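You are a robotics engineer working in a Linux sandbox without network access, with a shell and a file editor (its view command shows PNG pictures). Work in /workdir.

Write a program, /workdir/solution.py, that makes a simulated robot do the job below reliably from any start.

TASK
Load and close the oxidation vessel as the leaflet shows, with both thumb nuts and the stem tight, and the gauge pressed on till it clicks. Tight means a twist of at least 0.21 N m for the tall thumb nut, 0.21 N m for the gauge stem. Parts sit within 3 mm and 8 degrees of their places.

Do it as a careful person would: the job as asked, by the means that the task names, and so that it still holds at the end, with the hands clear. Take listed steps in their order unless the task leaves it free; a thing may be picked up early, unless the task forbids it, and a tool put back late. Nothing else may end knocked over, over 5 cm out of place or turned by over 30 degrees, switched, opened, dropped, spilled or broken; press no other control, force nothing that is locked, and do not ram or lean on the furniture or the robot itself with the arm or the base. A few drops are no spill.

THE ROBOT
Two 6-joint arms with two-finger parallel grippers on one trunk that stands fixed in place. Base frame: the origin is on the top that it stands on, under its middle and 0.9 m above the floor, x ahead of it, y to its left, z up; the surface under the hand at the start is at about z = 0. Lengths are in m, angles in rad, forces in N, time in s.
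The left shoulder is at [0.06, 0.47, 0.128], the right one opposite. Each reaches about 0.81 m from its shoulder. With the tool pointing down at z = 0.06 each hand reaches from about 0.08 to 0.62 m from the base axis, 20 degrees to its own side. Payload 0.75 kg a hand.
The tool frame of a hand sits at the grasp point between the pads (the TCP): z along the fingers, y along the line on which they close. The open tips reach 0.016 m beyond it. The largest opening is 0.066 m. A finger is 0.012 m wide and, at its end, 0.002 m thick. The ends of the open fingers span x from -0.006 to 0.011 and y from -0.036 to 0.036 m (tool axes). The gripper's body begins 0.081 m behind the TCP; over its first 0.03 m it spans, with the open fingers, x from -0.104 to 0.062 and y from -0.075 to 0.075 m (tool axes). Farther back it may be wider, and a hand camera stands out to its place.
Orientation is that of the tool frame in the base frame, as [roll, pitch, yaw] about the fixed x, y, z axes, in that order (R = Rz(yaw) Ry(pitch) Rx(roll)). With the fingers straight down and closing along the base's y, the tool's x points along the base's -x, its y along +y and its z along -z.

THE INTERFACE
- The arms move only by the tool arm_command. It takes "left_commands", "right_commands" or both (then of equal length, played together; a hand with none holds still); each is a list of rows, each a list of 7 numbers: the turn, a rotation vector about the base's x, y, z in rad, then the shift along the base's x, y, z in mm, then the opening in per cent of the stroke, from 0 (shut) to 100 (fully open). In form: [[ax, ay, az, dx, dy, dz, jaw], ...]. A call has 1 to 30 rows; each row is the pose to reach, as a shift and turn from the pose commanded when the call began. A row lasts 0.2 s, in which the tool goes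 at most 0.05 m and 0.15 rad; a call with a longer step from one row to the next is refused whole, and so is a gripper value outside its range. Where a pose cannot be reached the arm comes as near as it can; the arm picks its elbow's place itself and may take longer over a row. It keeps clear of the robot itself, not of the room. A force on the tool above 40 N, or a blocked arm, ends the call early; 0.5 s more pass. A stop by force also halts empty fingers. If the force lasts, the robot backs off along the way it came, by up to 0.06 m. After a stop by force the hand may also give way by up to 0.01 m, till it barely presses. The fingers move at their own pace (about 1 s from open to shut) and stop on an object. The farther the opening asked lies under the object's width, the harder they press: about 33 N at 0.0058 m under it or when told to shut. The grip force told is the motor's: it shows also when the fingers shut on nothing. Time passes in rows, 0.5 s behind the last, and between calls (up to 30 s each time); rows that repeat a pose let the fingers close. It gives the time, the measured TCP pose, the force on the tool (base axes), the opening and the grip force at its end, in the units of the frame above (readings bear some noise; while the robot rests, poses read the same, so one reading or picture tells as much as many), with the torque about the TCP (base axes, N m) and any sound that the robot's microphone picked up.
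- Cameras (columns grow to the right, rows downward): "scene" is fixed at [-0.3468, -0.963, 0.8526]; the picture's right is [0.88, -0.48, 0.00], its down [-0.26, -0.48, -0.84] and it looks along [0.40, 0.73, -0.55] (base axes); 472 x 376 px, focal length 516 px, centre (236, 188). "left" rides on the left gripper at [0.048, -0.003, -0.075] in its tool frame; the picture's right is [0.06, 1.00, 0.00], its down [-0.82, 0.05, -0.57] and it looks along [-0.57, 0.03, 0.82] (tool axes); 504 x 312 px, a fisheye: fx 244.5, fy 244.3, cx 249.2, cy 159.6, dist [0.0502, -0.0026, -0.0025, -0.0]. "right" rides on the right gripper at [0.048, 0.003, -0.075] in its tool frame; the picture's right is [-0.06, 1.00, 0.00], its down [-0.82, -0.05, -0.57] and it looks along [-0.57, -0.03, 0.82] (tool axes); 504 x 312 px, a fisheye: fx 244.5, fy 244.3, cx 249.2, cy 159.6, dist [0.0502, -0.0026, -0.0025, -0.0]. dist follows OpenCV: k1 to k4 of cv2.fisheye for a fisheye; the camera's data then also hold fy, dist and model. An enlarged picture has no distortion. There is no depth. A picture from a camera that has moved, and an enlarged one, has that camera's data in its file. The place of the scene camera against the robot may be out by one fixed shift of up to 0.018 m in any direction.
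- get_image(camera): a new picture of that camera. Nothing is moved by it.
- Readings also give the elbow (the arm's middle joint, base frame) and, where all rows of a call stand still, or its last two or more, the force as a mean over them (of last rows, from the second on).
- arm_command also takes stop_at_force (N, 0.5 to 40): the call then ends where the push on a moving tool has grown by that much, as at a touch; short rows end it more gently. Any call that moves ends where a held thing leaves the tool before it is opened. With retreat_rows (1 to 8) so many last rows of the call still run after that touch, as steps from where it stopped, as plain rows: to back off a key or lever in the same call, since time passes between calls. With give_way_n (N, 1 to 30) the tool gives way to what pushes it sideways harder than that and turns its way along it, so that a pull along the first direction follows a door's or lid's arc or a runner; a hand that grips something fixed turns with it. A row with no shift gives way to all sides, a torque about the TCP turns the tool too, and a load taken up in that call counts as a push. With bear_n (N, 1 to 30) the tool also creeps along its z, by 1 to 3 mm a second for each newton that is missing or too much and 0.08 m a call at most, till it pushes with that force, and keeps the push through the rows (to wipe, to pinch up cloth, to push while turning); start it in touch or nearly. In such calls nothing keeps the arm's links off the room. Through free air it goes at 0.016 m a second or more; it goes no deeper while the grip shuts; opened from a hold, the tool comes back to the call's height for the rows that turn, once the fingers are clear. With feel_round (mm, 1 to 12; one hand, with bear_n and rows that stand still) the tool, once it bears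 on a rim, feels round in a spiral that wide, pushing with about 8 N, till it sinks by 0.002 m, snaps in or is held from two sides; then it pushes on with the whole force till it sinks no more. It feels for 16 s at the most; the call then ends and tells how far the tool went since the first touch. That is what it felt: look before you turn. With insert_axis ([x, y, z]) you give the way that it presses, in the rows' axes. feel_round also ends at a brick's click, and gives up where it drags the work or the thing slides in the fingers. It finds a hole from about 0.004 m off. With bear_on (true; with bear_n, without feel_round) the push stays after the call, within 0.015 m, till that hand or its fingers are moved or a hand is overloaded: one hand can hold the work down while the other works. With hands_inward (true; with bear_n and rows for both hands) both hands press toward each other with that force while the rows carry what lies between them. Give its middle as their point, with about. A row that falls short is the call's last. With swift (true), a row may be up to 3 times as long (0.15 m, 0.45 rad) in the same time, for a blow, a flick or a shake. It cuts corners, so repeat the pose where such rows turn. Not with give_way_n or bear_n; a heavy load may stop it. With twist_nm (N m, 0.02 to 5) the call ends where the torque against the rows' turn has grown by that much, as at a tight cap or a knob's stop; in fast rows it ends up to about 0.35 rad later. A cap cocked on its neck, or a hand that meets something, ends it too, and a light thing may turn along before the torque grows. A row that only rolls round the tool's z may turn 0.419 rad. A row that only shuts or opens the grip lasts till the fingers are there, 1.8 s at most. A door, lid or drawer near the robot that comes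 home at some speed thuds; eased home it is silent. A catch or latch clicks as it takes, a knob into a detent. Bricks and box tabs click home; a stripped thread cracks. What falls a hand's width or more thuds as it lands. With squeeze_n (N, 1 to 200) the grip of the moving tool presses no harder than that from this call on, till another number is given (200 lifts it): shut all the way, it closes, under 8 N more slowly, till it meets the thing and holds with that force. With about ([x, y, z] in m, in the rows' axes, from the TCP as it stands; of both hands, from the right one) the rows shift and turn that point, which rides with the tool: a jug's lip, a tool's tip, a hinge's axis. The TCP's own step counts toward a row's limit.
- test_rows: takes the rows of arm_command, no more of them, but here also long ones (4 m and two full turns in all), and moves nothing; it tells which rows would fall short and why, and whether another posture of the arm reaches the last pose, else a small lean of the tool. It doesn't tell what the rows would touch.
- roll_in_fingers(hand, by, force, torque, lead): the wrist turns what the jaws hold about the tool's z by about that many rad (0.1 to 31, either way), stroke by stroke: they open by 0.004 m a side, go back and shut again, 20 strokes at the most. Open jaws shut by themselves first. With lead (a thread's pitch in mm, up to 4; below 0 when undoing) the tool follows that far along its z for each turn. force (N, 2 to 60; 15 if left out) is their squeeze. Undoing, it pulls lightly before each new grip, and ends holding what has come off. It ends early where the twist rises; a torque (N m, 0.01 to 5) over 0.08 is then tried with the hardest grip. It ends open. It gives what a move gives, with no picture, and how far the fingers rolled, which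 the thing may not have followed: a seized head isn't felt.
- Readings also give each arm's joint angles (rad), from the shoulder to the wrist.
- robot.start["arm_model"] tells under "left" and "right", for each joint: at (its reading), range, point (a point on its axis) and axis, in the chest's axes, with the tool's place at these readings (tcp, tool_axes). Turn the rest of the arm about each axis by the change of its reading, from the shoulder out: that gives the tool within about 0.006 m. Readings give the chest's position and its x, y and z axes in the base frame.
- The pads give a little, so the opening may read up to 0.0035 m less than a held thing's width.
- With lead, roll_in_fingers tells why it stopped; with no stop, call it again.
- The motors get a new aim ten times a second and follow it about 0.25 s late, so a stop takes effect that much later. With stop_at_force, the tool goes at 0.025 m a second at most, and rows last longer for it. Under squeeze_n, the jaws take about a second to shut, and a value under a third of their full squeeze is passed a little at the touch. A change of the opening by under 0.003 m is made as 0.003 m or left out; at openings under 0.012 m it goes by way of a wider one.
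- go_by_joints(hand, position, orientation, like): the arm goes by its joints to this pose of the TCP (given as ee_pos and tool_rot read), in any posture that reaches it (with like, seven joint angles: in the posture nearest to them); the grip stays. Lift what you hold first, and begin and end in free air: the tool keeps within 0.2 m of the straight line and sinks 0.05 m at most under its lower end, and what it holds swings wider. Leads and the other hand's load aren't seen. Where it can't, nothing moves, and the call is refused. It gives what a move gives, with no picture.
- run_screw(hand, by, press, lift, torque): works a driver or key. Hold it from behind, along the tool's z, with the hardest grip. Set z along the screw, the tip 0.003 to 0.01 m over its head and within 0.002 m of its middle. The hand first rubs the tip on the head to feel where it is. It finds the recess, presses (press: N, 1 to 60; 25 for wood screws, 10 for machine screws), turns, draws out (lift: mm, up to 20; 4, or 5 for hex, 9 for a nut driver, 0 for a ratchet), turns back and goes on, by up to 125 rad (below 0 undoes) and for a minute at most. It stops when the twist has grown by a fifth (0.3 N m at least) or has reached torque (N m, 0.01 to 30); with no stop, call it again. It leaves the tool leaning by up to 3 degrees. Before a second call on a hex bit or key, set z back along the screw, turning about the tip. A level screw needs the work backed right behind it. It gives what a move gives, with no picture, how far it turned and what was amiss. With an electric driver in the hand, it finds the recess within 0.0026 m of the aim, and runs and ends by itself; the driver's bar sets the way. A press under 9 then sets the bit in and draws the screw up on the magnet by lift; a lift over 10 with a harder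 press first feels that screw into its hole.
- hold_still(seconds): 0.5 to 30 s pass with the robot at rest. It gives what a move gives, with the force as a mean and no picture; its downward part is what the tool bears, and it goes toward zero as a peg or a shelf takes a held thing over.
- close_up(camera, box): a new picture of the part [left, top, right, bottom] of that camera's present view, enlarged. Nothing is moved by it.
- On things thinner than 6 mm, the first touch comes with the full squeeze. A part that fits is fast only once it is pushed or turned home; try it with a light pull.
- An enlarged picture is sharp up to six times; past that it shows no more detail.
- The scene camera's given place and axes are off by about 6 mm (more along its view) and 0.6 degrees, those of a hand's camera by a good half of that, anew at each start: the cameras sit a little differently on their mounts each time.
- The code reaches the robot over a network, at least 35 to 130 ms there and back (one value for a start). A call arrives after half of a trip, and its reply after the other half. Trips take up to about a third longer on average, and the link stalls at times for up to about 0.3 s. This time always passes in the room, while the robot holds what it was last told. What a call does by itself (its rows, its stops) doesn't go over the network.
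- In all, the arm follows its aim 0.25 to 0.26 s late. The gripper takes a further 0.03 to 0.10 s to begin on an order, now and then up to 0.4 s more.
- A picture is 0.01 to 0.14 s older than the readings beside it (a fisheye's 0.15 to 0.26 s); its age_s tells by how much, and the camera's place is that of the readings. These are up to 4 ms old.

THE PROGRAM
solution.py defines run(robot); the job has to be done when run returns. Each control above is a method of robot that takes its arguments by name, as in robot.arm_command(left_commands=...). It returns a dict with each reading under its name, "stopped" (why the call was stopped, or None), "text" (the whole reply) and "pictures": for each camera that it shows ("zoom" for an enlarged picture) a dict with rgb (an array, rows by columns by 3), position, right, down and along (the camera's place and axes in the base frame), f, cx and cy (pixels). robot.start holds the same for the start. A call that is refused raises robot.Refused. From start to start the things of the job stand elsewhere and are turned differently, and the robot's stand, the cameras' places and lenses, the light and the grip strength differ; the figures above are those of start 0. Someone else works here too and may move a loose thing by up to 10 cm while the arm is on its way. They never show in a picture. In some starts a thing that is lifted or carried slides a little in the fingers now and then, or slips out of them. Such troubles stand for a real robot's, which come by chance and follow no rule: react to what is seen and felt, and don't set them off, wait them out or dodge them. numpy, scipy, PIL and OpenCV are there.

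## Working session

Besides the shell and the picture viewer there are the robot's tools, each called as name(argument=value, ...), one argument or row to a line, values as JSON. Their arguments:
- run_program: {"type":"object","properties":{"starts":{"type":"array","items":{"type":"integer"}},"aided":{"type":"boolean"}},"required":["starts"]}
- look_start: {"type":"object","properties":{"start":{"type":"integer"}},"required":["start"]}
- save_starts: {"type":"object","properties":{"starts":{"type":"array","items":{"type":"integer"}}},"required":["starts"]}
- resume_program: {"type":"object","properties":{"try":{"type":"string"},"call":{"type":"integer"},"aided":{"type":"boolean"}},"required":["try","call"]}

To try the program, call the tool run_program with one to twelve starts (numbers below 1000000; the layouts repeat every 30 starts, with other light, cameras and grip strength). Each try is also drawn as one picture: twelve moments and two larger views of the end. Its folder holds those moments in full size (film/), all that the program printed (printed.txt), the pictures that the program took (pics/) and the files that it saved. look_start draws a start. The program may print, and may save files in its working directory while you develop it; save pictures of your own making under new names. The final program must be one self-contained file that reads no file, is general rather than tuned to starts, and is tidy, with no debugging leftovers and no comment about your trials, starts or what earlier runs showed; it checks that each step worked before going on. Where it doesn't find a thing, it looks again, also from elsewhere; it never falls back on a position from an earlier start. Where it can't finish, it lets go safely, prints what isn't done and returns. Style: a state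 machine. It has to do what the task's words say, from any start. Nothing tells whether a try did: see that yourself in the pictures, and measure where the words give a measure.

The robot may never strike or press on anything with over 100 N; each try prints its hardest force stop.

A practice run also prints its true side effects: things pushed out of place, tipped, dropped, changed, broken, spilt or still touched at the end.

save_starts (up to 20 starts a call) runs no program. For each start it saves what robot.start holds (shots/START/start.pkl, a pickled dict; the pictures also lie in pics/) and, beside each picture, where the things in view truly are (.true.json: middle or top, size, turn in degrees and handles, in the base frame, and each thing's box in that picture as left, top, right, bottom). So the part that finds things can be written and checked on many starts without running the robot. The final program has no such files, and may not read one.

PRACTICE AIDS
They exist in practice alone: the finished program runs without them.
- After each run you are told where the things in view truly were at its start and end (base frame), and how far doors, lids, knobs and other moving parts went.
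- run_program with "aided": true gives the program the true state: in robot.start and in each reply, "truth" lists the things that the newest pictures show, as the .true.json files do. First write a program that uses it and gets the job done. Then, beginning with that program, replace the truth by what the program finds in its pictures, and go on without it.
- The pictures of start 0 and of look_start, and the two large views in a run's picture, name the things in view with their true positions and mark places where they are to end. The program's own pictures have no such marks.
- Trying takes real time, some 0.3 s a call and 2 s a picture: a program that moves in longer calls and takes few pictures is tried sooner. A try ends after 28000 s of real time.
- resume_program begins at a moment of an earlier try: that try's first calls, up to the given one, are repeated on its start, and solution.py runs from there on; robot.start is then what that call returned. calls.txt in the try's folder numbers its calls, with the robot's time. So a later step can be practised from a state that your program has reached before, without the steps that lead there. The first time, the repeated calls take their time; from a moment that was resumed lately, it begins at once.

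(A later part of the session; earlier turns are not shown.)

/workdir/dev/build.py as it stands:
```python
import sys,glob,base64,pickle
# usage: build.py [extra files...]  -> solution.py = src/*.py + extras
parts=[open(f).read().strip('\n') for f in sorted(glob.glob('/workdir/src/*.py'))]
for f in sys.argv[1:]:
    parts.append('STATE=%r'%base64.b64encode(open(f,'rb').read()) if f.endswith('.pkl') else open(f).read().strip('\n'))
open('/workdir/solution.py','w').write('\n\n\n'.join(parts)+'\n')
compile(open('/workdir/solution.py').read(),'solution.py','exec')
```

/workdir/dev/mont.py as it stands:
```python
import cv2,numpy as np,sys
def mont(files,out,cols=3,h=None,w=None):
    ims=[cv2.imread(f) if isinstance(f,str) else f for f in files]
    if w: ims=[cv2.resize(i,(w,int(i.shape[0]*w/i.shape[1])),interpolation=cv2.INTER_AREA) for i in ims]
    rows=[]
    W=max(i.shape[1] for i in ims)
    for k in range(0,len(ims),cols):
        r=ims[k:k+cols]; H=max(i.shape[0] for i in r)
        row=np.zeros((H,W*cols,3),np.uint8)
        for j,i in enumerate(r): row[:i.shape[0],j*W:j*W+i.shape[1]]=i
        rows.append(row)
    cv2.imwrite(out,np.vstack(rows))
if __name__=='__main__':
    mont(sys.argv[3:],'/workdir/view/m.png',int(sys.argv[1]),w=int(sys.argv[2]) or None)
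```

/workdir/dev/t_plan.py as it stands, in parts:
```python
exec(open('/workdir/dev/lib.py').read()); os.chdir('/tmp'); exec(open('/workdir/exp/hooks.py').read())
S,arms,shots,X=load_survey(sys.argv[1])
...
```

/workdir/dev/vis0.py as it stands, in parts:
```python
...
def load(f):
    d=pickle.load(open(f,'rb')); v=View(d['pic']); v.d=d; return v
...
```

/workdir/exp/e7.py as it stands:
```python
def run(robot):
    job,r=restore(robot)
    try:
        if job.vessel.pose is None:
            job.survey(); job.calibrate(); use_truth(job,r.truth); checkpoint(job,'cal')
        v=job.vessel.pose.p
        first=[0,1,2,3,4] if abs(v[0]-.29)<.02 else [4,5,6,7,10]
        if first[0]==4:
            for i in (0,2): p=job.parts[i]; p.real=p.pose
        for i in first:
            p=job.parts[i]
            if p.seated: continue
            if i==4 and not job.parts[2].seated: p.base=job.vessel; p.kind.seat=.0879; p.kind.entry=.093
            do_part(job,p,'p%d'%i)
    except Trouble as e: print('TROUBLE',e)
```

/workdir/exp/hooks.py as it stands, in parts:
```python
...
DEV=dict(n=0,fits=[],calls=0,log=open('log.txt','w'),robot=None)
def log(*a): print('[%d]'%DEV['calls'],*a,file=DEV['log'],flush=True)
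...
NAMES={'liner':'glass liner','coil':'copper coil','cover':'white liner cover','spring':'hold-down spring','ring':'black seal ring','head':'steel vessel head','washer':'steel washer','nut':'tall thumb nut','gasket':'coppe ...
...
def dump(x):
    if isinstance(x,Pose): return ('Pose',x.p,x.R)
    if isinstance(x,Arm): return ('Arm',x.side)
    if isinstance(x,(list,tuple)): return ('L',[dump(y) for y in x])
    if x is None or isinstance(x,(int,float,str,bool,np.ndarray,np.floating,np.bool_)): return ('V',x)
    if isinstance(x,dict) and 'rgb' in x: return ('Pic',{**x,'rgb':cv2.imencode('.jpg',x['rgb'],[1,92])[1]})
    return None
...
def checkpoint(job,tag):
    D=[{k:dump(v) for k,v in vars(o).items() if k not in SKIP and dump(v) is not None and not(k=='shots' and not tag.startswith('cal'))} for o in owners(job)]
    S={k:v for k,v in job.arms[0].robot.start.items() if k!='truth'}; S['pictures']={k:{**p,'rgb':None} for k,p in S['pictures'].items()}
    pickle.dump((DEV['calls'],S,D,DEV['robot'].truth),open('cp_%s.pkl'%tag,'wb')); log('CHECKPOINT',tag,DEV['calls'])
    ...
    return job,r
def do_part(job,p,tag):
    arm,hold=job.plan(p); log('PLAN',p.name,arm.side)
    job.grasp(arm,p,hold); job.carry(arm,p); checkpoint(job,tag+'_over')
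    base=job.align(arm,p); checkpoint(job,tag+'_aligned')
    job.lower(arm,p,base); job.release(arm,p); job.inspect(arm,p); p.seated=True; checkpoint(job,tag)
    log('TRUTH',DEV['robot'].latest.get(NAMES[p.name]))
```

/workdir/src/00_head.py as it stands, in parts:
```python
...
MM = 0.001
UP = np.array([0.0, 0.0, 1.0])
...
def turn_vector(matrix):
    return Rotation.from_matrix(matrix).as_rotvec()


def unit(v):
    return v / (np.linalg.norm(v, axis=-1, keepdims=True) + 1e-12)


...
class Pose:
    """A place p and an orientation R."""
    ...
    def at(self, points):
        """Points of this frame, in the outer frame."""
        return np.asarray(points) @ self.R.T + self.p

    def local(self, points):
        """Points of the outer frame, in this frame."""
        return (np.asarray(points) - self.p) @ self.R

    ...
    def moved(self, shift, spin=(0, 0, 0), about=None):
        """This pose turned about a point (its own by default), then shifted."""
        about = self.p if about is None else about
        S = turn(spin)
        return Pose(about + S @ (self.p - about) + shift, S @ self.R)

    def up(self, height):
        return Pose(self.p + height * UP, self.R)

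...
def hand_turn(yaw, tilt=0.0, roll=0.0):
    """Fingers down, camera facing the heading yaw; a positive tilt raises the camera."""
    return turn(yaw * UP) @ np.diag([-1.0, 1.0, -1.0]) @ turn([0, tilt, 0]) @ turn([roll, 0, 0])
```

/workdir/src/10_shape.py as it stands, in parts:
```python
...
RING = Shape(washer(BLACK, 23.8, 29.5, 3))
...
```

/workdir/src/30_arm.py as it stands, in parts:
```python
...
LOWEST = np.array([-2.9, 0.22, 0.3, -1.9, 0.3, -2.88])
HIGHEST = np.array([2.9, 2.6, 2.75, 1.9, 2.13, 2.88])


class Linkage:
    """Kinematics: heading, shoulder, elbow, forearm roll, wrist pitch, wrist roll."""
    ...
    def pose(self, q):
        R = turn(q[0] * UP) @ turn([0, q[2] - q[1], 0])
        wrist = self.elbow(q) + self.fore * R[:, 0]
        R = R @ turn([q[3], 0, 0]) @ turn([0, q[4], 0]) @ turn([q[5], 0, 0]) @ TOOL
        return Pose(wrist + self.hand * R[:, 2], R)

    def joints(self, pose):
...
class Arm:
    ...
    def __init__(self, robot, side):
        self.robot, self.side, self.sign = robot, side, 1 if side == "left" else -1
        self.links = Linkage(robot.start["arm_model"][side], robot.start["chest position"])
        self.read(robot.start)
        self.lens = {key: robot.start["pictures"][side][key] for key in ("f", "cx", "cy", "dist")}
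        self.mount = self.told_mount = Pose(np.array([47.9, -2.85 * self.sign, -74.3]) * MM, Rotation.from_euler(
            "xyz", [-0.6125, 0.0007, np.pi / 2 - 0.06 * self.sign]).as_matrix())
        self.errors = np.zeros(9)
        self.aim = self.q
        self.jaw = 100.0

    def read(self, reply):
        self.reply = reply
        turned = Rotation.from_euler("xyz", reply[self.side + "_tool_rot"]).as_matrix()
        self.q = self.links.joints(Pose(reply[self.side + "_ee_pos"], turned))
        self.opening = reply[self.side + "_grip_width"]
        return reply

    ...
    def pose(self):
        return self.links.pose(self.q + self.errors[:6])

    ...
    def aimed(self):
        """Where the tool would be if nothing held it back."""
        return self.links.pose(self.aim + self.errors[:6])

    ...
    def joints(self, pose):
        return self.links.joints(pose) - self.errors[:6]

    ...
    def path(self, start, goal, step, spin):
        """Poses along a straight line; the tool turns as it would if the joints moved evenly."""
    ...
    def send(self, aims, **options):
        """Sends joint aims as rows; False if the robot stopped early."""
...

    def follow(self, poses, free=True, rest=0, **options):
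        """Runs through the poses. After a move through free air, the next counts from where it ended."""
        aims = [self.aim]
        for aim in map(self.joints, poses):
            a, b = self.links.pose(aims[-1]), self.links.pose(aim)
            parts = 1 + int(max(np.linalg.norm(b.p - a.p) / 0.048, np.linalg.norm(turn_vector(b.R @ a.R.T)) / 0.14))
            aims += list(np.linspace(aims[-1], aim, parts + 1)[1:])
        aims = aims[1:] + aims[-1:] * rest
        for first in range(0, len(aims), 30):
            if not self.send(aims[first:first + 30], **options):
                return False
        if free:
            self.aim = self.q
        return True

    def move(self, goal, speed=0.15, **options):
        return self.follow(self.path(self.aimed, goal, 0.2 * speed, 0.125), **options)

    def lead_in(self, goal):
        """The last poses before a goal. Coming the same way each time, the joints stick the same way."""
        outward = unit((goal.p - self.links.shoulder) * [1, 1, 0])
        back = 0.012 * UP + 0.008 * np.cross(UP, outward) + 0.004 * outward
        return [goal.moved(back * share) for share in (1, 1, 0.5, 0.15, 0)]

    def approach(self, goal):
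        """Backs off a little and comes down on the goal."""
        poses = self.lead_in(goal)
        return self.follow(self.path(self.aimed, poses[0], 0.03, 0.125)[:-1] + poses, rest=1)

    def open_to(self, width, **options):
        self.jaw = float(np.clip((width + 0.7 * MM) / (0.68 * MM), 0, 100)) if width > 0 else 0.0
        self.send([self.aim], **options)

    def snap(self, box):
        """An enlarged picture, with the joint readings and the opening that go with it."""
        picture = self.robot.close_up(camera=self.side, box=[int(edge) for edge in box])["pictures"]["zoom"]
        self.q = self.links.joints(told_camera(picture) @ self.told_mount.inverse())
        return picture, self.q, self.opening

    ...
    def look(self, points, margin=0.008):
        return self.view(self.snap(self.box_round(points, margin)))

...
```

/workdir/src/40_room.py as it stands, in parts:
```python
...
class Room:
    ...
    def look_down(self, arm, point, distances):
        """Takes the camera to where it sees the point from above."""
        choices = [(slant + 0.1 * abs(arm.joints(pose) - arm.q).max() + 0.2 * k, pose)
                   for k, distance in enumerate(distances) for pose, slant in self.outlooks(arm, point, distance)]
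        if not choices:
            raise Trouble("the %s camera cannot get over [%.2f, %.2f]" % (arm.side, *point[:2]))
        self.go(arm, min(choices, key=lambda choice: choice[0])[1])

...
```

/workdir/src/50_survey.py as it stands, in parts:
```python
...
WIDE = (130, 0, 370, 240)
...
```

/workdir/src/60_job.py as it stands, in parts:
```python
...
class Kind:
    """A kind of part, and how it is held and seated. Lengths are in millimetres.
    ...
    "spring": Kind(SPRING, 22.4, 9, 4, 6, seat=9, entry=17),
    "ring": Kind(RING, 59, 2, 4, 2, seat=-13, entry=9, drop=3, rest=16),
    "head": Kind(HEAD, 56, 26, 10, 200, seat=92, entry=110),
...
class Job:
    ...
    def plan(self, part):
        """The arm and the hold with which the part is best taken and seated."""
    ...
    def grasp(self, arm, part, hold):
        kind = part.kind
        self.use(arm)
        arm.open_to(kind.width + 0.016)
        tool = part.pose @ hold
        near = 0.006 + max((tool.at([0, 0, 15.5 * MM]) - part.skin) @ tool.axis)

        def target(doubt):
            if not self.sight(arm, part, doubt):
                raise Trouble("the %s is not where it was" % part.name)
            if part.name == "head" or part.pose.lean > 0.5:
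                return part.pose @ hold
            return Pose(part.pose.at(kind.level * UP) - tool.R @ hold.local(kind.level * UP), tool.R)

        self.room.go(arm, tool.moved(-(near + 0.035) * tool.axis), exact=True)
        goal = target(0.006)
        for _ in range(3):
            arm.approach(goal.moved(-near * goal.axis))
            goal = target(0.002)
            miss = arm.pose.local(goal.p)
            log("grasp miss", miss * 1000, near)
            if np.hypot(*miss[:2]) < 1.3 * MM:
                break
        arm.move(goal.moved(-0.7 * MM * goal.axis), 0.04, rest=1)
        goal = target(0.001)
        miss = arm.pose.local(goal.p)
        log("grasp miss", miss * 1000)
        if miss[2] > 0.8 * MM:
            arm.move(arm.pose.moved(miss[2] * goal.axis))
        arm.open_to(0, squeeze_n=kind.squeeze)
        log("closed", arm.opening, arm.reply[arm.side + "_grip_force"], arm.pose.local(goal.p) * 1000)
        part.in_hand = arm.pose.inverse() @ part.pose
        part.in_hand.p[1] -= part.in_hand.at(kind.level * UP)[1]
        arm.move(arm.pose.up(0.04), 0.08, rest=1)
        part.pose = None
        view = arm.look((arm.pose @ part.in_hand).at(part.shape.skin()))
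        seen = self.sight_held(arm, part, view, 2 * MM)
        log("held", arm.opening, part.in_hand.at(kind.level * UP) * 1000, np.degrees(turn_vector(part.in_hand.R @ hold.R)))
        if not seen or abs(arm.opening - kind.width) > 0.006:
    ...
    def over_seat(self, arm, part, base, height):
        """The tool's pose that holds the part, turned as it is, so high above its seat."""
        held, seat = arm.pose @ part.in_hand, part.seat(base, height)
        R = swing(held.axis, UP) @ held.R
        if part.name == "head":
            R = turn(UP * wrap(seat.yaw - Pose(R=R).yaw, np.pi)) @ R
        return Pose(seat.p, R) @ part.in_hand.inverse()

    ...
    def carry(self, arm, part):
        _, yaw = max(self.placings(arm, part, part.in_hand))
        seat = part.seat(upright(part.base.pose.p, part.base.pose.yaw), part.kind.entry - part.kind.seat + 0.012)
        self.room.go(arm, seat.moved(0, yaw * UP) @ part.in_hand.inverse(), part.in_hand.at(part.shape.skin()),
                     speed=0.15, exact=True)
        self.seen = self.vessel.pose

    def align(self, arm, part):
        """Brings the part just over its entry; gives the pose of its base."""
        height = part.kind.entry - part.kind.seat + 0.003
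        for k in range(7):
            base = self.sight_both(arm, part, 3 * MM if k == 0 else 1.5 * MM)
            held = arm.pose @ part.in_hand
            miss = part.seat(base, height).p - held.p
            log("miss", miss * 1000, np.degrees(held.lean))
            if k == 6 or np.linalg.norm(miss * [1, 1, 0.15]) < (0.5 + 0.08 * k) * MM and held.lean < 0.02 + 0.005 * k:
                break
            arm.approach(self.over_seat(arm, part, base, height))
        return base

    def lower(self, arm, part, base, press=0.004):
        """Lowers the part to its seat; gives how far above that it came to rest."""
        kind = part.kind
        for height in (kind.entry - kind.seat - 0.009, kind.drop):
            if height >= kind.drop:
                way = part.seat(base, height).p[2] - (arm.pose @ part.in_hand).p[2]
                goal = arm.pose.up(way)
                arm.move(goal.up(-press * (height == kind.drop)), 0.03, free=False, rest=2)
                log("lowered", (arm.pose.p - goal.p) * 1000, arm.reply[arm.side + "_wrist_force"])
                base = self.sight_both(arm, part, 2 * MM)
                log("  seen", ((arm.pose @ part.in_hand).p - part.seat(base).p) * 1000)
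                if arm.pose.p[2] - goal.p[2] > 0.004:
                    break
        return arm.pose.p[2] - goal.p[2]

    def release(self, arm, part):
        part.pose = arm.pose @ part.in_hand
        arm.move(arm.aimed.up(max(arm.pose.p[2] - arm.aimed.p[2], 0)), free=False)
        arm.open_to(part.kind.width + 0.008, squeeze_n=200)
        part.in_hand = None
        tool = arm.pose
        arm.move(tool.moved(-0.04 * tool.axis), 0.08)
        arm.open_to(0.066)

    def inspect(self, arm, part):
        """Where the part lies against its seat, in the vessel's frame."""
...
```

View /workdir/view/m.png

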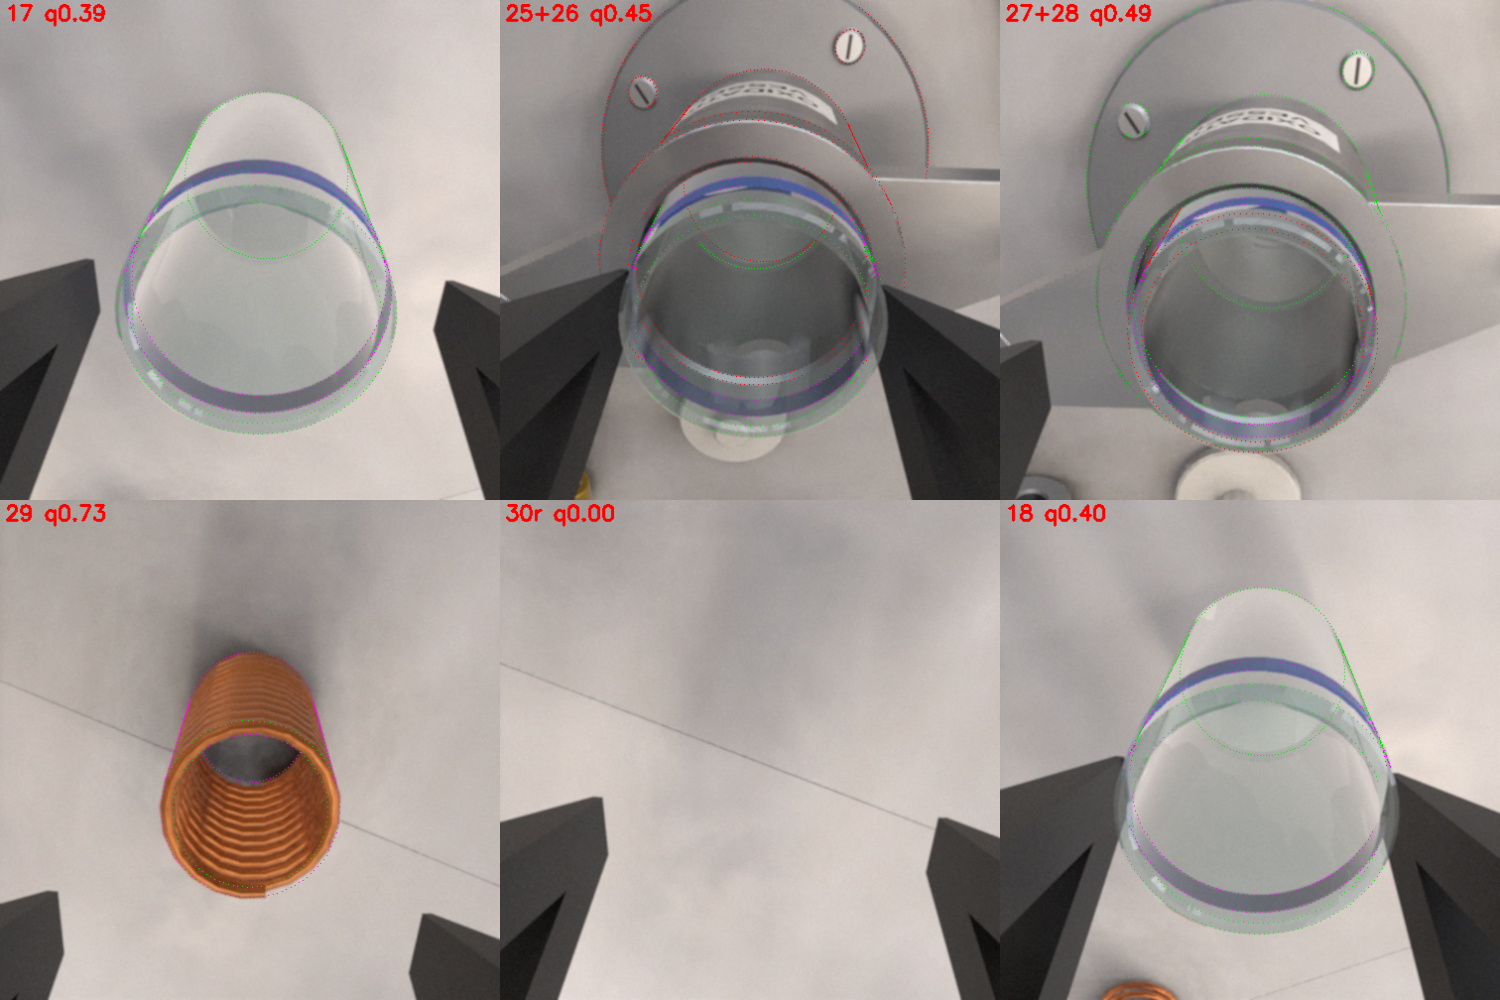

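View /workdir/view/m2.png

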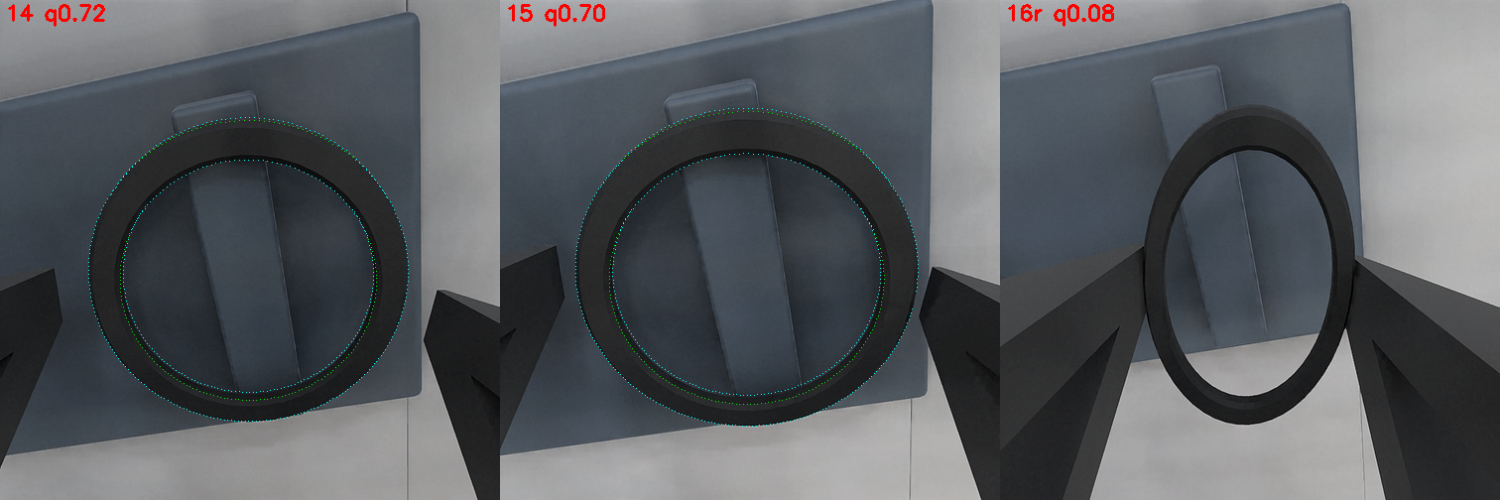

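```bash
cd /workdir
cat > exp/e8.py <<'E'
import pickle
def run(robot):
    S=('left','right'); K={s:Linkage(robot.start['arm_model'][s],np.array([0,0,.128])) for s in S}
    rd=lambda r,s:Pose(r[s+'_ee_pos'],Rotation.from_euler('xyz',r[s+'_tool_rot']).as_matrix())
    C={s:rd(robot.start,s) for s in S}; log=[]
    def rows(P,tag):
        r=robot.arm_command(**{s+'_commands':[[*map(float,turn_vector(p.R@C[s].R.T)),*map(float,(p.p-C[s].p)*1000),100] for p in P[s]] for s in S})
        for s in S: C[s]=P[s][-1]; log.append((tag,s,K[s].joints(C[s]),K[s].joints(rd(r,s)),r['clock']))
    T={'left':Pose([.33,.15,.19],hand_turn(-0.4)),'right':Pose([.3,-.08,.2],hand_turn(0.6))}
    rows({s:[K[s].pose(K[s].joints(C[s])*(1-t)+K[s].joints(T[s])*t) for t in np.linspace(0,1,9)[1:]] for s in S},'go')
    rng=np.random.default_rng(int(robot.start['left_joint angles'][1]*1e5))
    V={'fast':(1,1,.5,.15,0,0),'slow':(1,1,.7,.5,.36,.27,.18,.09,0,0),'crawl':(1,1,.8,.65,.55,.45,.4,.35,.3,.25,.2,.15,.1,.05,0,0),'abrupt':(1,1,1,0,0,0)}
    for k in range(9):
        for nm,sh in V.items():
            G={s:T[s].moved(rng.uniform(-.002,.002,3)) for s in S}; B={}
            for s in S: rad=unit((T[s].p-K[s].shoulder)*[1,1,0]); B[s]=.014*UP+.008*np.cross(UP,rad)+.002*rad
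            rows({s:[G[s].moved(B[s]*x) for x in sh] for s in S},nm)
            n=(1,3,8)[k%3]
            rows({s:[G[s].up(-.006*(i+1)/n) for i in range(n)]+[G[s].up(-.006)] for s in S},'D%d'%n)
    pickle.dump((log,robot.start['arm_model']),open('log.pkl','wb'))
E
python3 dev/build.py exp/e8.py
```

```text
(no output)
```

run_program(
  starts=[4,0],
  aided=true,
)

```text
start 4: the program ran to its end; ended at 148 s after 73 calls; force stops 0; side effects: none; picture: runs/018_start4/film.png
truly, at the start (base frame, m): glass liner middle [0.443, 0.158, 0.042], turned 153.0 degrees; copper coil middle [0.55, 0.285, 0.037], turned 124.0 degrees; white liner cover middle [0.388, -0.012, 0.009], turned 159.0 degrees; hold-down spring middle [0.171, 0.017, 0.008], turned -180.0 degrees; black seal ring middle [0.23, 0.248, 0.018], turned -77.0 degrees; steel vessel head middle [0.322, -0.268, 0.025], turned -73.0 degrees; steel washer middle [0.246, 0.18, 0.017], turned -77.0 degrees; steel washer middle [0.257, 0.132, 0.017], turned -77.0 degrees; copper gasket middle [0.137, -0.175, 0.017], turned -67.0 degrees; tall thumb nut middle [0.097, 0.147, 0.012], turned -173.0 degrees; tall thumb nut middle [0.221, -0.314, 0.014], turned -167.0 degrees; gauge stem middle [0.396, -0.092, 0.012], turned 53.0 degrees; pressure gauge middle [0.328, -0.105, 0.02], turned -115.0 degrees; rib board middle [0.244, 0.19, 0.008], turned -77.0 degrees; peg board middle [0.132, -0.164, 0.011], turned -67.0 degrees; leaflet middle [0.586, -0.168, 0.133], turned -79.0 degrees
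truly, at the end (base frame, m): glass liner middle [0.443, 0.158, 0.042], turned 153.0 degrees; copper coil middle [0.55, 0.285, 0.037], turned 124.0 degrees; white liner cover middle [0.388, -0.012, 0.009], turned 159.0 degrees; hold-down spring middle [0.171, 0.017, 0.008], turned -180.0 degrees; black seal ring middle [0.23, 0.248, 0.018], turned -77.0 degrees; steel vessel head middle [0.322, -0.268, 0.025], turned -73.0 degrees; steel washer middle [0.246, 0.18, 0.017], turned -77.0 degrees; steel washer middle [0.257, 0.132, 0.017], turned -77.0 degrees; copper gasket middle [0.137, -0.175, 0.017], turned -67.0 degrees; tall thumb nut middle [0.097, 0.147, 0.012], turned -173.0 degrees; tall thumb nut middle [0.221, -0.314, 0.014], turned -167.0 degrees; gauge stem middle [0.396, -0.092, 0.012], turned 53.0 degrees; pressure gauge middle [0.328, -0.105, 0.02], turned -115.0 degrees; rib board middle [0.244, 0.19, 0.008], turned -77.0 degrees; peg board middle [0.132, -0.164, 0.011], turned -67.0 degrees; leaflet middle [0.586, -0.168, 0.133], turned -79.0 degrees

start 0: the program ran to its end; ended at 152 s after 73 calls; force stops 0; side effects: none; picture: runs/018_start0/film.png
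truly, at the start (base frame, m): glass liner middle [0.368, -0.113, 0.042], turned 10.0 degrees; copper coil middle [0.3, 0.113, 0.037], turned -103.0 degrees; white liner cover middle [0.444, 0.242, 0.009], turned -85.0 degrees; hold-down spring middle [0.162, 0.303, 0.008], turned -74.0 degrees; black seal ring middle [0.081, 0.216, 0.018], turned -89.0 degrees; steel vessel head middle [0.276, -0.347, 0.025], turned 48.0 degrees; copper gasket middle [0.108, -0.165, 0.017], turned -81.0 degrees; tall thumb nut middle [0.08, -0.042, 0.016], turned 87.0 degrees; tall thumb nut middle [0.328, -0.041, 0.012], turned -37.0 degrees; gauge stem middle [0.327, -0.196, 0.012], turned -126.0 degrees; pressure gauge middle [0.215, -0.136, 0.02], turned 123.0 degrees; leaflet middle [0.55, -0.171, 0.133], turned -99.0 degrees; rib board middle [0.082, 0.156, 0.008], turned -89.0 degrees; peg board middle [0.106, -0.153, 0.011], turned -81.0 degrees
truly, at the end (base frame, m): glass liner middle [0.368, -0.113, 0.042], turned 10.0 degrees; copper coil middle [0.3, 0.113, 0.037], turned -103.0 degrees; white liner cover middle [0.444, 0.242, 0.009], turned -85.0 degrees; hold-down spring middle [0.162, 0.303, 0.008], turned -74.0 degrees; black seal ring middle [0.081, 0.216, 0.018], turned -89.0 degrees; steel vessel head middle [0.276, -0.347, 0.025], turned 48.0 degrees; steel washer middle [0.082, 0.146, 0.017], turned -89.0 degrees; steel washer middle [0.083, 0.096, 0.017], turned -89.0 degrees; copper gasket middle [0.108, -0.165, 0.017], turned -81.0 degrees; tall thumb nut middle [0.08, -0.042, 0.016], turned 87.0 degrees; tall thumb nut middle [0.328, -0.041, 0.012], turned -37.0 degrees; gauge stem middle [0.327, -0.196, 0.012], turned -126.0 degrees; pressure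 gauge middle [0.215, -0.136, 0.02], turned 123.0 degrees; peg board middle [0.106, -0.153, 0.011], turned -81.0 degrees; leaflet middle [0.55, -0.171, 0.133], turned -99.0 degrees; rib board middle [0.082, 0.156, 0.008], turned -89.0 degrees
```

```bash
cd /workdir; cat > /tmp/a.py <<'E'
exec(open('/workdir/dev/lib.py').read())
np.set_printoptions(precision=1)
R={}
for st in (4,0):
    log,M=pickle.load(open(f'/workdir/runs/018_start{st}/log.pkl','rb'))
    for s in('left','right'):
        K=Linkage(M[s],np.array([0,0,.128])); L=[l for l in log if l[1]==s][1:]
        def e(l):
            a,b=K.pose(l[2]),K.pose(l[3]); rad=unit((a.p-K.shoulder)*[1,1,0]); d=b.p-a.p
            return np.r_[d@rad,d@np.cross(UP,rad),d[2],l[3]-l[2]]*1000
        E=np.array([e(l) for l in L])
        for nm in('fast','slow','crawl','abrupt'):
            I=[i for i,l in enumerate(L) if l[0]==nm]
            print(st,s,nm.ljust(7),'mean',E[I].mean(0),'sd',E[I].std(0))
            for i in I: R.setdefault(L[i+1][0],[]).append(E[i+1]-E[i]); R.setdefault('after '+nm,[]).append(E[i+1]-E[i]); R.setdefault('abs '+L[i+1][0]+str(st)+s,[]).append(E[i+1])
        if st==4 and s=='left':
            for l,x in list(zip(L,E))[:24]: print('   ',l[0].ljust(7),x)
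for k,v in sorted(R.items()): print(k,np.mean(v,0),np.std(v,0))
E
python3 /tmp/a.py
```

```text
4 left fast    mean [ 0.   2.9 -0.7 10.1 -2.5 -1.1 -6.6  1.8  8.7] sd [0.5 0.7 1.8 1.7 3.9 4.3 1.5 3.2 2.2]
4 left slow    mean [ 0.4  3.1 -0.9 10.4 -4.4 -3.  -6.6  2.4  8.2] sd [0.4 0.6 2.1 1.8 4.3 2.5 1.2 2.1 1.6]
4 left crawl   mean [-0.   2.6 -0.7  9.1 -2.5 -1.  -6.3  2.   7.1] sd [0.4 0.7 1.4 2.  3.5 2.5 1.2 1.5 1.8]
4 left abrupt  mean [ 0.2  2.5 -1.8  8.9 -5.6 -1.8 -6.3  2.5  8.2] sd [0.6 0.7 1.5 1.3 3.3 4.4 1.  3.1 2.2]
    fast    [-0.3  2.5 -0.4  9.8 -0.2  0.9 -8.1  0.4  8. ]
    D1      [-0.3  2.6  0.4  9.9  0.7 -0.5 -7.7  1.8  7.2]
    slow    [ 0.8  3.   1.8 10.7  0.4 -5.4 -7.7  1.9  7.8]
    D1      [ 0.8  2.7  1.9 10.9  1.1 -4.7 -9.5  1.1  8.3]
    crawl   [-0.4  3.7 -1.3 13.  -1.3  2.4 -9.  -0.5 10.2]
    D1      [-1.1  2.8 -0.9 11.   1.2  4.6 -9.1 -0.2  8.4]
    abrupt  [  0.    1.6  -4.9   7.8 -10.5   1.6  -8.7   1.4   5. ]
    D1      [-0.7  1.3 -4.8  7.2 -8.2  4.6 -8.7  0.8  4.5]
    fast    [-0.3  3.1 -2.  12.1 -1.4  5.  -9.9 -3.5  9.4]
    D3      [ -0.7   3.   -1.4  11.9  -0.1   4.7 -10.   -2.    9.3]
    slow    [ 1.   4.2 -0.4 14.3 -4.5 -5.1 -9.   1.6 10.5]
    D3      [-0.5  2.9 -2.2 11.3 -2.6  3.6 -9.1 -0.7  7.7]
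    crawl   [ 0.2  2.2  1.3  8.6 -0.3 -4.8 -7.2  4.3  6.6]
    D3      [ 0.1  2.1  1.6  8.2  0.7 -4.4 -6.8  4.   6.3]
    abrupt  [ 0.5  2.  -0.6  8.3 -3.3 -2.7 -7.2  1.4  8.3]
    D3      [ 0.3  2.  -0.1  7.7 -1.2 -1.5 -6.4  0.4  7.8]
    fast    [  1.2   2.5   1.4   9.   -4.1 -10.4  -6.4   6.4   7.9]
    D8      [ 0.4  2.1  0.6  8.4 -2.4 -5.3 -7.3  4.9  7.6]
    slow    [-0.3  2.8  0.3 10.2 -0.3 -1.4 -7.3  3.   9.3]
    D8      [-0.9  2.3 -0.6  9.1  1.7  4.5 -7.3 -0.8  8.3]
    crawl   [-0.6  1.5  0.5  6.7  2.   1.1 -6.4  1.1  5.7]
    D8      [-0.4  1.6  2.3  7.1  2.7 -3.9 -6.8  5.4  5.2]
    abrupt  [-0.5  2.5  0.4  9.  -1.3 -3.1 -6.3  6.4  9. ]
    D8      [-0.1  1.5  1.   6.6  0.5 -2.6 -6.4  3.2  4.7]
4 right fast    mean [-0.8  2.6 -1.5 -0.4 -3.7 -0.6 13.8  6.   2. ] sd [0.6 0.6 2.5 1.2 4.8 4.2 0.6 2.8 1.6]
4 right slow    mean [-0.6  2.7 -0.1 -0.  -2.4 -3.2 13.8  6.9  1.9] sd [0.5 0.5 2.1 1.1 5.  3.5 1.1 2.1 1.1]
4 right crawl   mean [-0.9  2.5 -0.  -0.5 -1.2 -1.7 13.8  6.5  1.4] sd [0.5 0.4 1.3 0.9 2.7 3.8 0.5 2.  0.9]
4 right abrupt  mean [-1.   2.6 -2.4 -0.4 -5.2  0.1 14.   6.5  2.2] sd [0.7 0.9 1.6 1.8 3.2 5.2 0.6 2.8 1.4]
0 left fast    mean [-0.1  2.3 -0.1  9.8 -1.  -1.1 -9.1  2.  10.2] sd [0.4 0.7 2.5 1.5 5.6 2.1 0.7 1.9 1.2]
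0 left slow    mean [-0.   2.3  0.7  9.9 -0.4 -2.9 -9.1  3.4 10.1] sd [0.3 0.4 1.7 0.9 3.7 2.8 0.4 2.1 0.9]
0 left crawl   mean [-0.3  2.4  0.4  9.9  0.5 -0.6 -8.5  2.1 10.3] sd [0.2 0.3 2.3 1.  4.7 1.5 0.5 1.1 0.9]
0 left abrupt  mean [ 0.   1.8  0.4  8.3 -0.9 -2.4 -8.6  2.8  9.8] sd [0.3 0.6 1.9 1.6 3.3 3.3 0.7 2.3 1.5]
0 right fast    mean [-0.6  3.1 -0.1  0.6 -0.3  0.  14.   3.   0.9] sd [0.4 0.4 2.8 1.  4.9 3.2 0.4 2.3 1.2]
0 right slow    mean [-0.8  3.2  0.2  0.7  2.5  3.1 14.3  0.2  0.8] sd [0.5 0.4 1.9 1.  4.9 2.6 0.7 1.7 1.1]
0 right crawl   mean [-0.6  2.9  0.1  0.3  0.4  0.4 14.2  2.3  0.3] sd [0.4 0.5 2.1 1.1 3.7 2.5 0.8 1.8 1. ]
0 right abrupt  mean [-0.7  2.6  0.5 -0.5  1.3  0.4 13.9  2.6  0.6] sd [0.3 0.8 2.2 1.7 3.  4.  0.4 2.9 1.3]
D1 [-0.1 -0.2  0.5 -0.4  0.8 -0.5 -0.3  0.6 -0.4] [0.4 0.3 0.7 0.8 1.3 2.8 0.8 1.9 1. ]
D3 [-0.3 -0.3 -0.1 -0.7  0.8  1.5 -0.  -0.2 -1.1] [0.5 0.4 1.  1.  1.6 3.8 0.9 2.6 1.2]
D8 [-0.2 -0.4  0.2 -1.   0.9  0.5 -0.   0.3 -1.2] [0.5 0.4 1.2 1.1 1.1 4.3 0.8 2.7 1.2]
abs D10left [-0.5  1.8  0.9  8.6  1.2 -1.4 -9.2  3.5  9.3] [0.5 0.4 2.  0.9 4.9 2.4 0.6 1.8 0.9]
abs D10right [-0.8  3.1 -0.1  0.7  0.7  1.4 13.9  2.2  0.7] [0.5 0.6 2.3 1.3 4.6 2.5 0.4 1.1 1.1]
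abs D14left [-0.1  2.5 -1.3  9.4 -3.6 -0.7 -7.1  2.1  7.4] [0.5 0.7 2.  1.6 3.7 3.3 1.3 1.6 1.7]
abs D14right [-0.7  1.9 -1.3 -1.7 -3.7 -1.4 13.4  6.3  0.6] [0.7 0.5 1.8 0.9 4.7 4.4 0.9 3.1 1.5]
abs D30left [-0.8  1.9  0.7  8.7  2.2  1.  -8.6  2.   9.3] [0.3 0.5 1.8 1.1 3.8 2.2 0.7 2.1 0.8]
abs D30right [-0.7  2.9  0.9  0.2  2.  -0.  13.8  3.1  0.3] [0.3 0.5 1.1 1.  1.7 2.9 0.5 2.  1.2]
abs D34left [-0.2  2.6 -0.3  9.3 -1.1 -0.4 -6.4  1.5  7.5] [0.4 0.6 1.7 1.7 3.3 3.2 1.5 2.2 1.9]
abs D34right [-1.   2.1 -0.5 -1.5 -1.7 -1.  13.8  6.7  0.4] [0.6 0.5 1.9 1.3 4.  3.6 0.8 2.3 1.2]
abs D80left [-0.3  1.8  0.6  8.5  0.3 -1.5 -8.8  3.1  9. ] [0.4 0.5 1.4 1.2 3.3 2.3 0.5 1.3 0.8]
abs D80right [-0.8  2.6 -0.4 -0.3 -0.2  1.1 13.7  3.  -0.1] [0.4 0.5 1.5 1.1 4.1 2.6 0.6 2.1 1.1]
abs D84left [-0.1  2.  -0.3  7.6 -1.6 -1.2 -6.1  2.3  5.9] [0.4 0.4 1.8 1.1 4.  2.4 0.8 1.8 1.3]
abs D84right [-0.8  2.4 -1.1 -0.9 -3.6 -1.7 14.   6.8  1.1] [0.6 0.3 1.3 0.8 3.5 4.2 0.5 2.4 1.1]
after abrupt [-0.1 -0.2  0.3 -0.4  0.8 -0.1 -0.1  0.4 -0.9] [0.6 0.3 1.3 0.7 1.4 4.5 0.8 2.9 1.2]
after crawl [-0.2 -0.4  0.1 -0.7  0.7  0.5 -0.3  0.5 -0.9] [0.4 0.4 1.  1.  1.3 3.2 1.  2.1 1. ]
after fast [-0.2 -0.3  0.3 -0.7  1.1  0.6  0.   0.2 -0.9] [0.5 0.4 0.9 1.  1.1 3.2 0.6 2.1 1.2]
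after slow [-0.2 -0.4  0.1 -0.9  0.9  1.  -0.1 -0.1 -0.9] [0.5 0.4 1.  1.2 1.5 3.9 0.9 2.6 1.2]
```

```bash
cd /workdir
python3 - <<'E'
s=open('src/30_arm.py').read()
s=s.replace('''HIGHEST = np.array([2.9, 2.6, 2.75, 1.9, 2.13, 2.88])
''','''HIGHEST = np.array([2.9, 2.6, 2.75, 1.9, 2.13, 2.88])
PLAY = np.array([6, 11, 6, 3.5, 3.5, 8]) * 0.001
''')
s=s.replace('''        self.aim = self.q
        self.jaw''','''        self.aim, self.slack = self.q, np.zeros(6)
        self.jaw''')
a=s.index('    def follow(self'); b=s.index('    def move(')
s=s[:a]+'''    def follow(self, poses, trust=1.0, rest=0, **options):
        """Runs through the poses, adding to each joint the play that its friction takes up.

        trust is the share of the final miss that later moves make up for: none where the tool may touch.
        """
        aims, last, slack = [self.aim], self.aim, self.slack
        for q in map(self.joints, poses):
            self.slack, last = np.clip(self.slack + (q - last) / 0.003, -1, 1), q
            aim = q + PLAY * (self.slack - slack)
            a, b = self.links.pose(aims[-1]), self.links.pose(aim)
            parts = 1 + int(max(np.linalg.norm(b.p - a.p) / 0.048, np.linalg.norm(turn_vector(b.R @ a.R.T)) / 0.14))
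            aims += list(np.linspace(aims[-1], aim, parts + 1)[1:])
        aims = aims[1:] + aims[-1:] * rest
        for first in range(0, len(aims), 30):
            if not self.send(aims[first:first + 30], **options):
                return False
        self.aim = last + trust * (self.q - last)
        return True

'''+s[b:]
a=s.index('    def approach(self'); b=s.index('    def open_to(')
s=s[:a]+'''    def approach(self, goal, within, tries=4, point=(0, 0, 0)):
        """Backs off a little and comes down on the goal, till a point of the tool is right over its place."""
        poses = self.lead_in(goal)
        for k in range(tries):
            self.follow(self.path(self.aimed, poses[0], 0.03, 0.125)[:-1] + poses, 1 / (1.5 + k), rest=1)
            miss = goal.at(point) - self.pose.at(point)
            log("   approach", miss * 1000)
            if np.linalg.norm(miss * [1, 1, 0.12]) < within * (1 + 0.15 * k):
                break

    def push(self, shift, speed=0.04, rest=1, **options):
        """Moves on from where the tool aims, expecting a touch."""
        return self.move(self.aimed.moved(shift), speed, trust=0, rest=rest, **options)

'''+s[b:]
open('src/30_arm.py','w').write(s)

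s=open('src/60_job.py').read()
s=s.replace('''        for _ in range(3):
            arm.approach(goal.moved(-near * goal.axis))
            goal = target(0.002)
            miss = arm.pose.local(goal.p)
            log("grasp miss", miss * 1000, near)
            if np.hypot(*miss[:2]) < 1.3 * MM:
                break
        arm.move(goal.moved(-0.7 * MM * goal.axis), 0.04, rest=1)
''','''        for _ in range(3):
            arm.approach(goal.moved(-near * goal.axis), 1.1 * MM, 3)
            goal = target(0.002)
            miss = arm.pose.local(goal.p)
            log("grasp miss", miss * 1000, near)
            if np.hypot(*miss[:2]) < 1.6 * MM:
                break
        arm.aim = arm.q
        arm.move(arm.pose.moved((miss[2] - 1.2 * MM) * arm.pose.axis), 0.05, rest=1)
''')
s=s.replace('''        arm.open_to(0, squeeze_n=kind.squeeze)
''','''        arm.open_to(0 if kind.squeeze else kind.width - 0.0015, squeeze_n=kind.squeeze or 200)
''')
s=s.replace('''            arm.approach(self.over_seat(arm, part, base, height))
''','''            arm.approach(self.over_seat(arm, part, base, height), 0.55 * MM if k else 0.8 * MM, 4, part.in_hand.p)
''')
s=s.replace('''if k == 6 or np.linalg.norm(miss * [1, 1, 0.15]) < (0.5 + 0.08 * k) * MM and held.lean < 0.02 + 0.005 * k:''','''if k == 4 or np.linalg.norm(miss * [1, 1, 0.1]) < (0.55 + 0.12 * k) * MM and held.lean < 0.02 + 0.005 * k:''')
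s=s.replace('''        height = part.kind.entry - part.kind.seat + 0.003
        for k in range(7):''','''        height = part.kind.entry - part.kind.seat + 0.004
        for k in range(5):''')
s=s.replace('''        kind = part.kind
        for height in (kind.entry''','''        kind, arm.aim = part.kind, arm.q
        for height in (kind.entry''')
s=s.replace('''arm.move(goal.up(-press * (height == kind.drop)), 0.03, free=False, rest=2)''','''arm.push((way - press * (height == 0)) * UP)''')
s=s.replace('''        arm.move(arm.aimed.up(max(arm.pose.p[2] - arm.aimed.p[2], 0)), free=False)
''','')
s=s.replace('''"ring": Kind(RING, 59, 2, 4, 2, seat=-13, entry=9, drop=3, rest=16)''','''"ring": Kind(RING, 59, 2, 4, 0, seat=-13, entry=9, drop=4, rest=16)''')
open('src/60_job.py','w').write(s)

s=open('exp/hooks.py').read()
a=s.index('def do_part(')
s=s[:a]+'''def refresh(job,p,arm,old):
    job.room.look_down(arm,old.p*[1,1,0],(.3,.36,.42)); arm.snap(WIDE)
    T=DEV['robot'].latest.get(NAMES[p.name],[]); log('REFIND',T)
    t=min(T,key=lambda t:np.linalg.norm(t['centre']-old.p))
    p.pose=old.moved(np.r_[(t['centre']-old.at(p.shape.middle))[:2],0])
def take(job,p):
    for k in range(2):
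        arm,hold=job.plan(p); log('PLAN',p.name,arm.side,np.degrees(np.pi-hold.lean).round(),arm.joints(p.pose@hold).round(2)); old=p.pose
        try: job.grasp(arm,p,hold); return arm
        except Trouble as e:
            if 'not where' not in str(e) or k: raise
            refresh(job,p,arm,old)
def do_part(job,p,tag):
    arm=take(job,p); job.carry(arm,p); checkpoint(job,tag+'_over')
    base=job.align(arm,p); checkpoint(job,tag+'_aligned')
    job.lower(arm,p,base); job.release(arm,p); job.inspect(arm,p); p.seated=True; checkpoint(job,tag)
    log('TRUTH',DEV['robot'].latest.get(NAMES[p.name]))
'''
open('exp/hooks.py','w').write(s)
E
python3 dev/build.py exp/hooks.py exp/e7.py
```

```text
(no output)
```

run_program(
  starts=[4,0],
  aided=true,
)

```text
start 4: the program ran to its end; ended at 306 s after 179 calls; force stops 0; side effects: none; picture: runs/019_start4/film.png
truly, at the start (base frame, m): glass liner middle [0.443, 0.158, 0.042], turned 153.0 degrees; copper coil middle [0.55, 0.285, 0.037], turned 124.0 degrees; white liner cover middle [0.388, -0.012, 0.009], turned 159.0 degrees; hold-down spring middle [0.171, 0.017, 0.008], turned -180.0 degrees; black seal ring middle [0.23, 0.248, 0.018], turned -77.0 degrees; steel vessel head middle [0.322, -0.268, 0.025], turned -73.0 degrees; steel washer middle [0.246, 0.18, 0.017], turned -77.0 degrees; steel washer middle [0.257, 0.132, 0.017], turned -77.0 degrees; copper gasket middle [0.137, -0.175, 0.017], turned -67.0 degrees; tall thumb nut middle [0.097, 0.147, 0.012], turned -173.0 degrees; tall thumb nut middle [0.221, -0.314, 0.014], turned -167.0 degrees; gauge stem middle [0.396, -0.092, 0.012], turned 53.0 degrees; pressure gauge middle [0.328, -0.105, 0.02], turned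 -115.0 degrees; rib board middle [0.244, 0.19, 0.008], turned -77.0 degrees; peg board middle [0.132, -0.164, 0.011], turned -67.0 degrees; leaflet middle [0.586, -0.168, 0.133], turned -79.0 degrees
truly, at the end (base frame, m): glass liner middle [0.29, 0.021, 0.062], turned -71.0 degrees; copper coil middle [0.289, 0.022, 0.061], turned 74.0 degrees; white liner cover middle [0.289, 0.021, 0.11], turned -155.0 degrees; hold-down spring middle [0.289, 0.022, 0.118], turned 7.0 degrees; black seal ring middle [0.229, 0.25, 0.018], turned -79.0 degrees; steel vessel head middle [0.322, -0.268, 0.025], turned -73.0 degrees; steel washer middle [0.246, 0.18, 0.017], turned -77.0 degrees; steel washer middle [0.257, 0.132, 0.017], turned -77.0 degrees; copper gasket middle [0.137, -0.175, 0.017], turned -67.0 degrees; tall thumb nut middle [0.097, 0.147, 0.012], turned -173.0 degrees; tall thumb nut middle [0.221, -0.314, 0.014], turned -167.0 degrees; gauge stem middle [0.396, -0.092, 0.012], turned 53.0 degrees; pressure gauge middle [0.328, -0.105, 0.02], turned -115.0 degrees; rib board middle [0.244, 0.19, 0.008], turned -77.0 degrees; peg board middle [0.132, -0.164, 0.011], turned -67.0 degrees; leaflet middle [0.586, -0.168, 0.133], turned -79.0 degrees
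TROUBLE the ring has left the hand

start 0: the program ran to its end; ended at 126 s after 65 calls; force stops 0; side effects: none; picture: runs/019_start0/film.png
truly, at the start (base frame, m): glass liner middle [0.368, -0.113, 0.042], turned 10.0 degrees; copper coil middle [0.3, 0.113, 0.037], turned -103.0 degrees; white liner cover middle [0.444, 0.242, 0.009], turned -85.0 degrees; hold-down spring middle [0.162, 0.303, 0.008], turned -74.0 degrees; black seal ring middle [0.081, 0.216, 0.018], turned -89.0 degrees; steel vessel head middle [0.276, -0.347, 0.025], turned 48.0 degrees; copper gasket middle [0.108, -0.165, 0.017], turned -81.0 degrees; tall thumb nut middle [0.08, -0.042, 0.016], turned 87.0 degrees; tall thumb nut middle [0.328, -0.041, 0.012], turned -37.0 degrees; gauge stem middle [0.327, -0.196, 0.012], turned -126.0 degrees; pressure gauge middle [0.215, -0.136, 0.02], turned 123.0 degrees; leaflet middle [0.55, -0.171, 0.133], turned -99.0 degrees; rib board middle [0.082, 0.156, 0.008], turned -89.0 degrees; peg board middle [0.106, -0.153, 0.011], turned -81.0 degrees
truly, at the end (base frame, m): glass liner middle [0.368, -0.113, 0.042], turned 10.0 degrees; copper coil middle [0.3, 0.113, 0.037], turned -103.0 degrees; white liner cover middle [0.444, 0.242, 0.009], turned -85.0 degrees; hold-down spring middle [0.162, 0.303, 0.008], turned -74.0 degrees; black seal ring middle [0.081, 0.216, 0.018], turned -93.0 degrees; steel vessel head middle [0.276, -0.347, 0.025], turned 48.0 degrees; steel washer middle [0.082, 0.146, 0.017], turned -89.0 degrees; copper gasket middle [0.108, -0.165, 0.017], turned -81.0 degrees; tall thumb nut middle [0.08, -0.042, 0.016], turned 87.0 degrees; tall thumb nut middle [0.328, -0.041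, 0.012], turned -37.0 degrees; gauge stem middle [0.327, -0.196, 0.012], turned -126.0 degrees; pressure gauge middle [0.215, -0.136, 0.02], turned 123.0 degrees; rib board middle [0.082, 0.156, 0.008], turned -89.0 degrees; steel ball pot middle [0.257, -0.652, 0.016], turned -78.0 degrees; peg board middle [0.106, -0.153, 0.011], turned -81.0 degrees; black ball cup middle [0.15, -0.65, 0.006], turned -90.0 degrees
TROUBLE the ring is not in the hand
```

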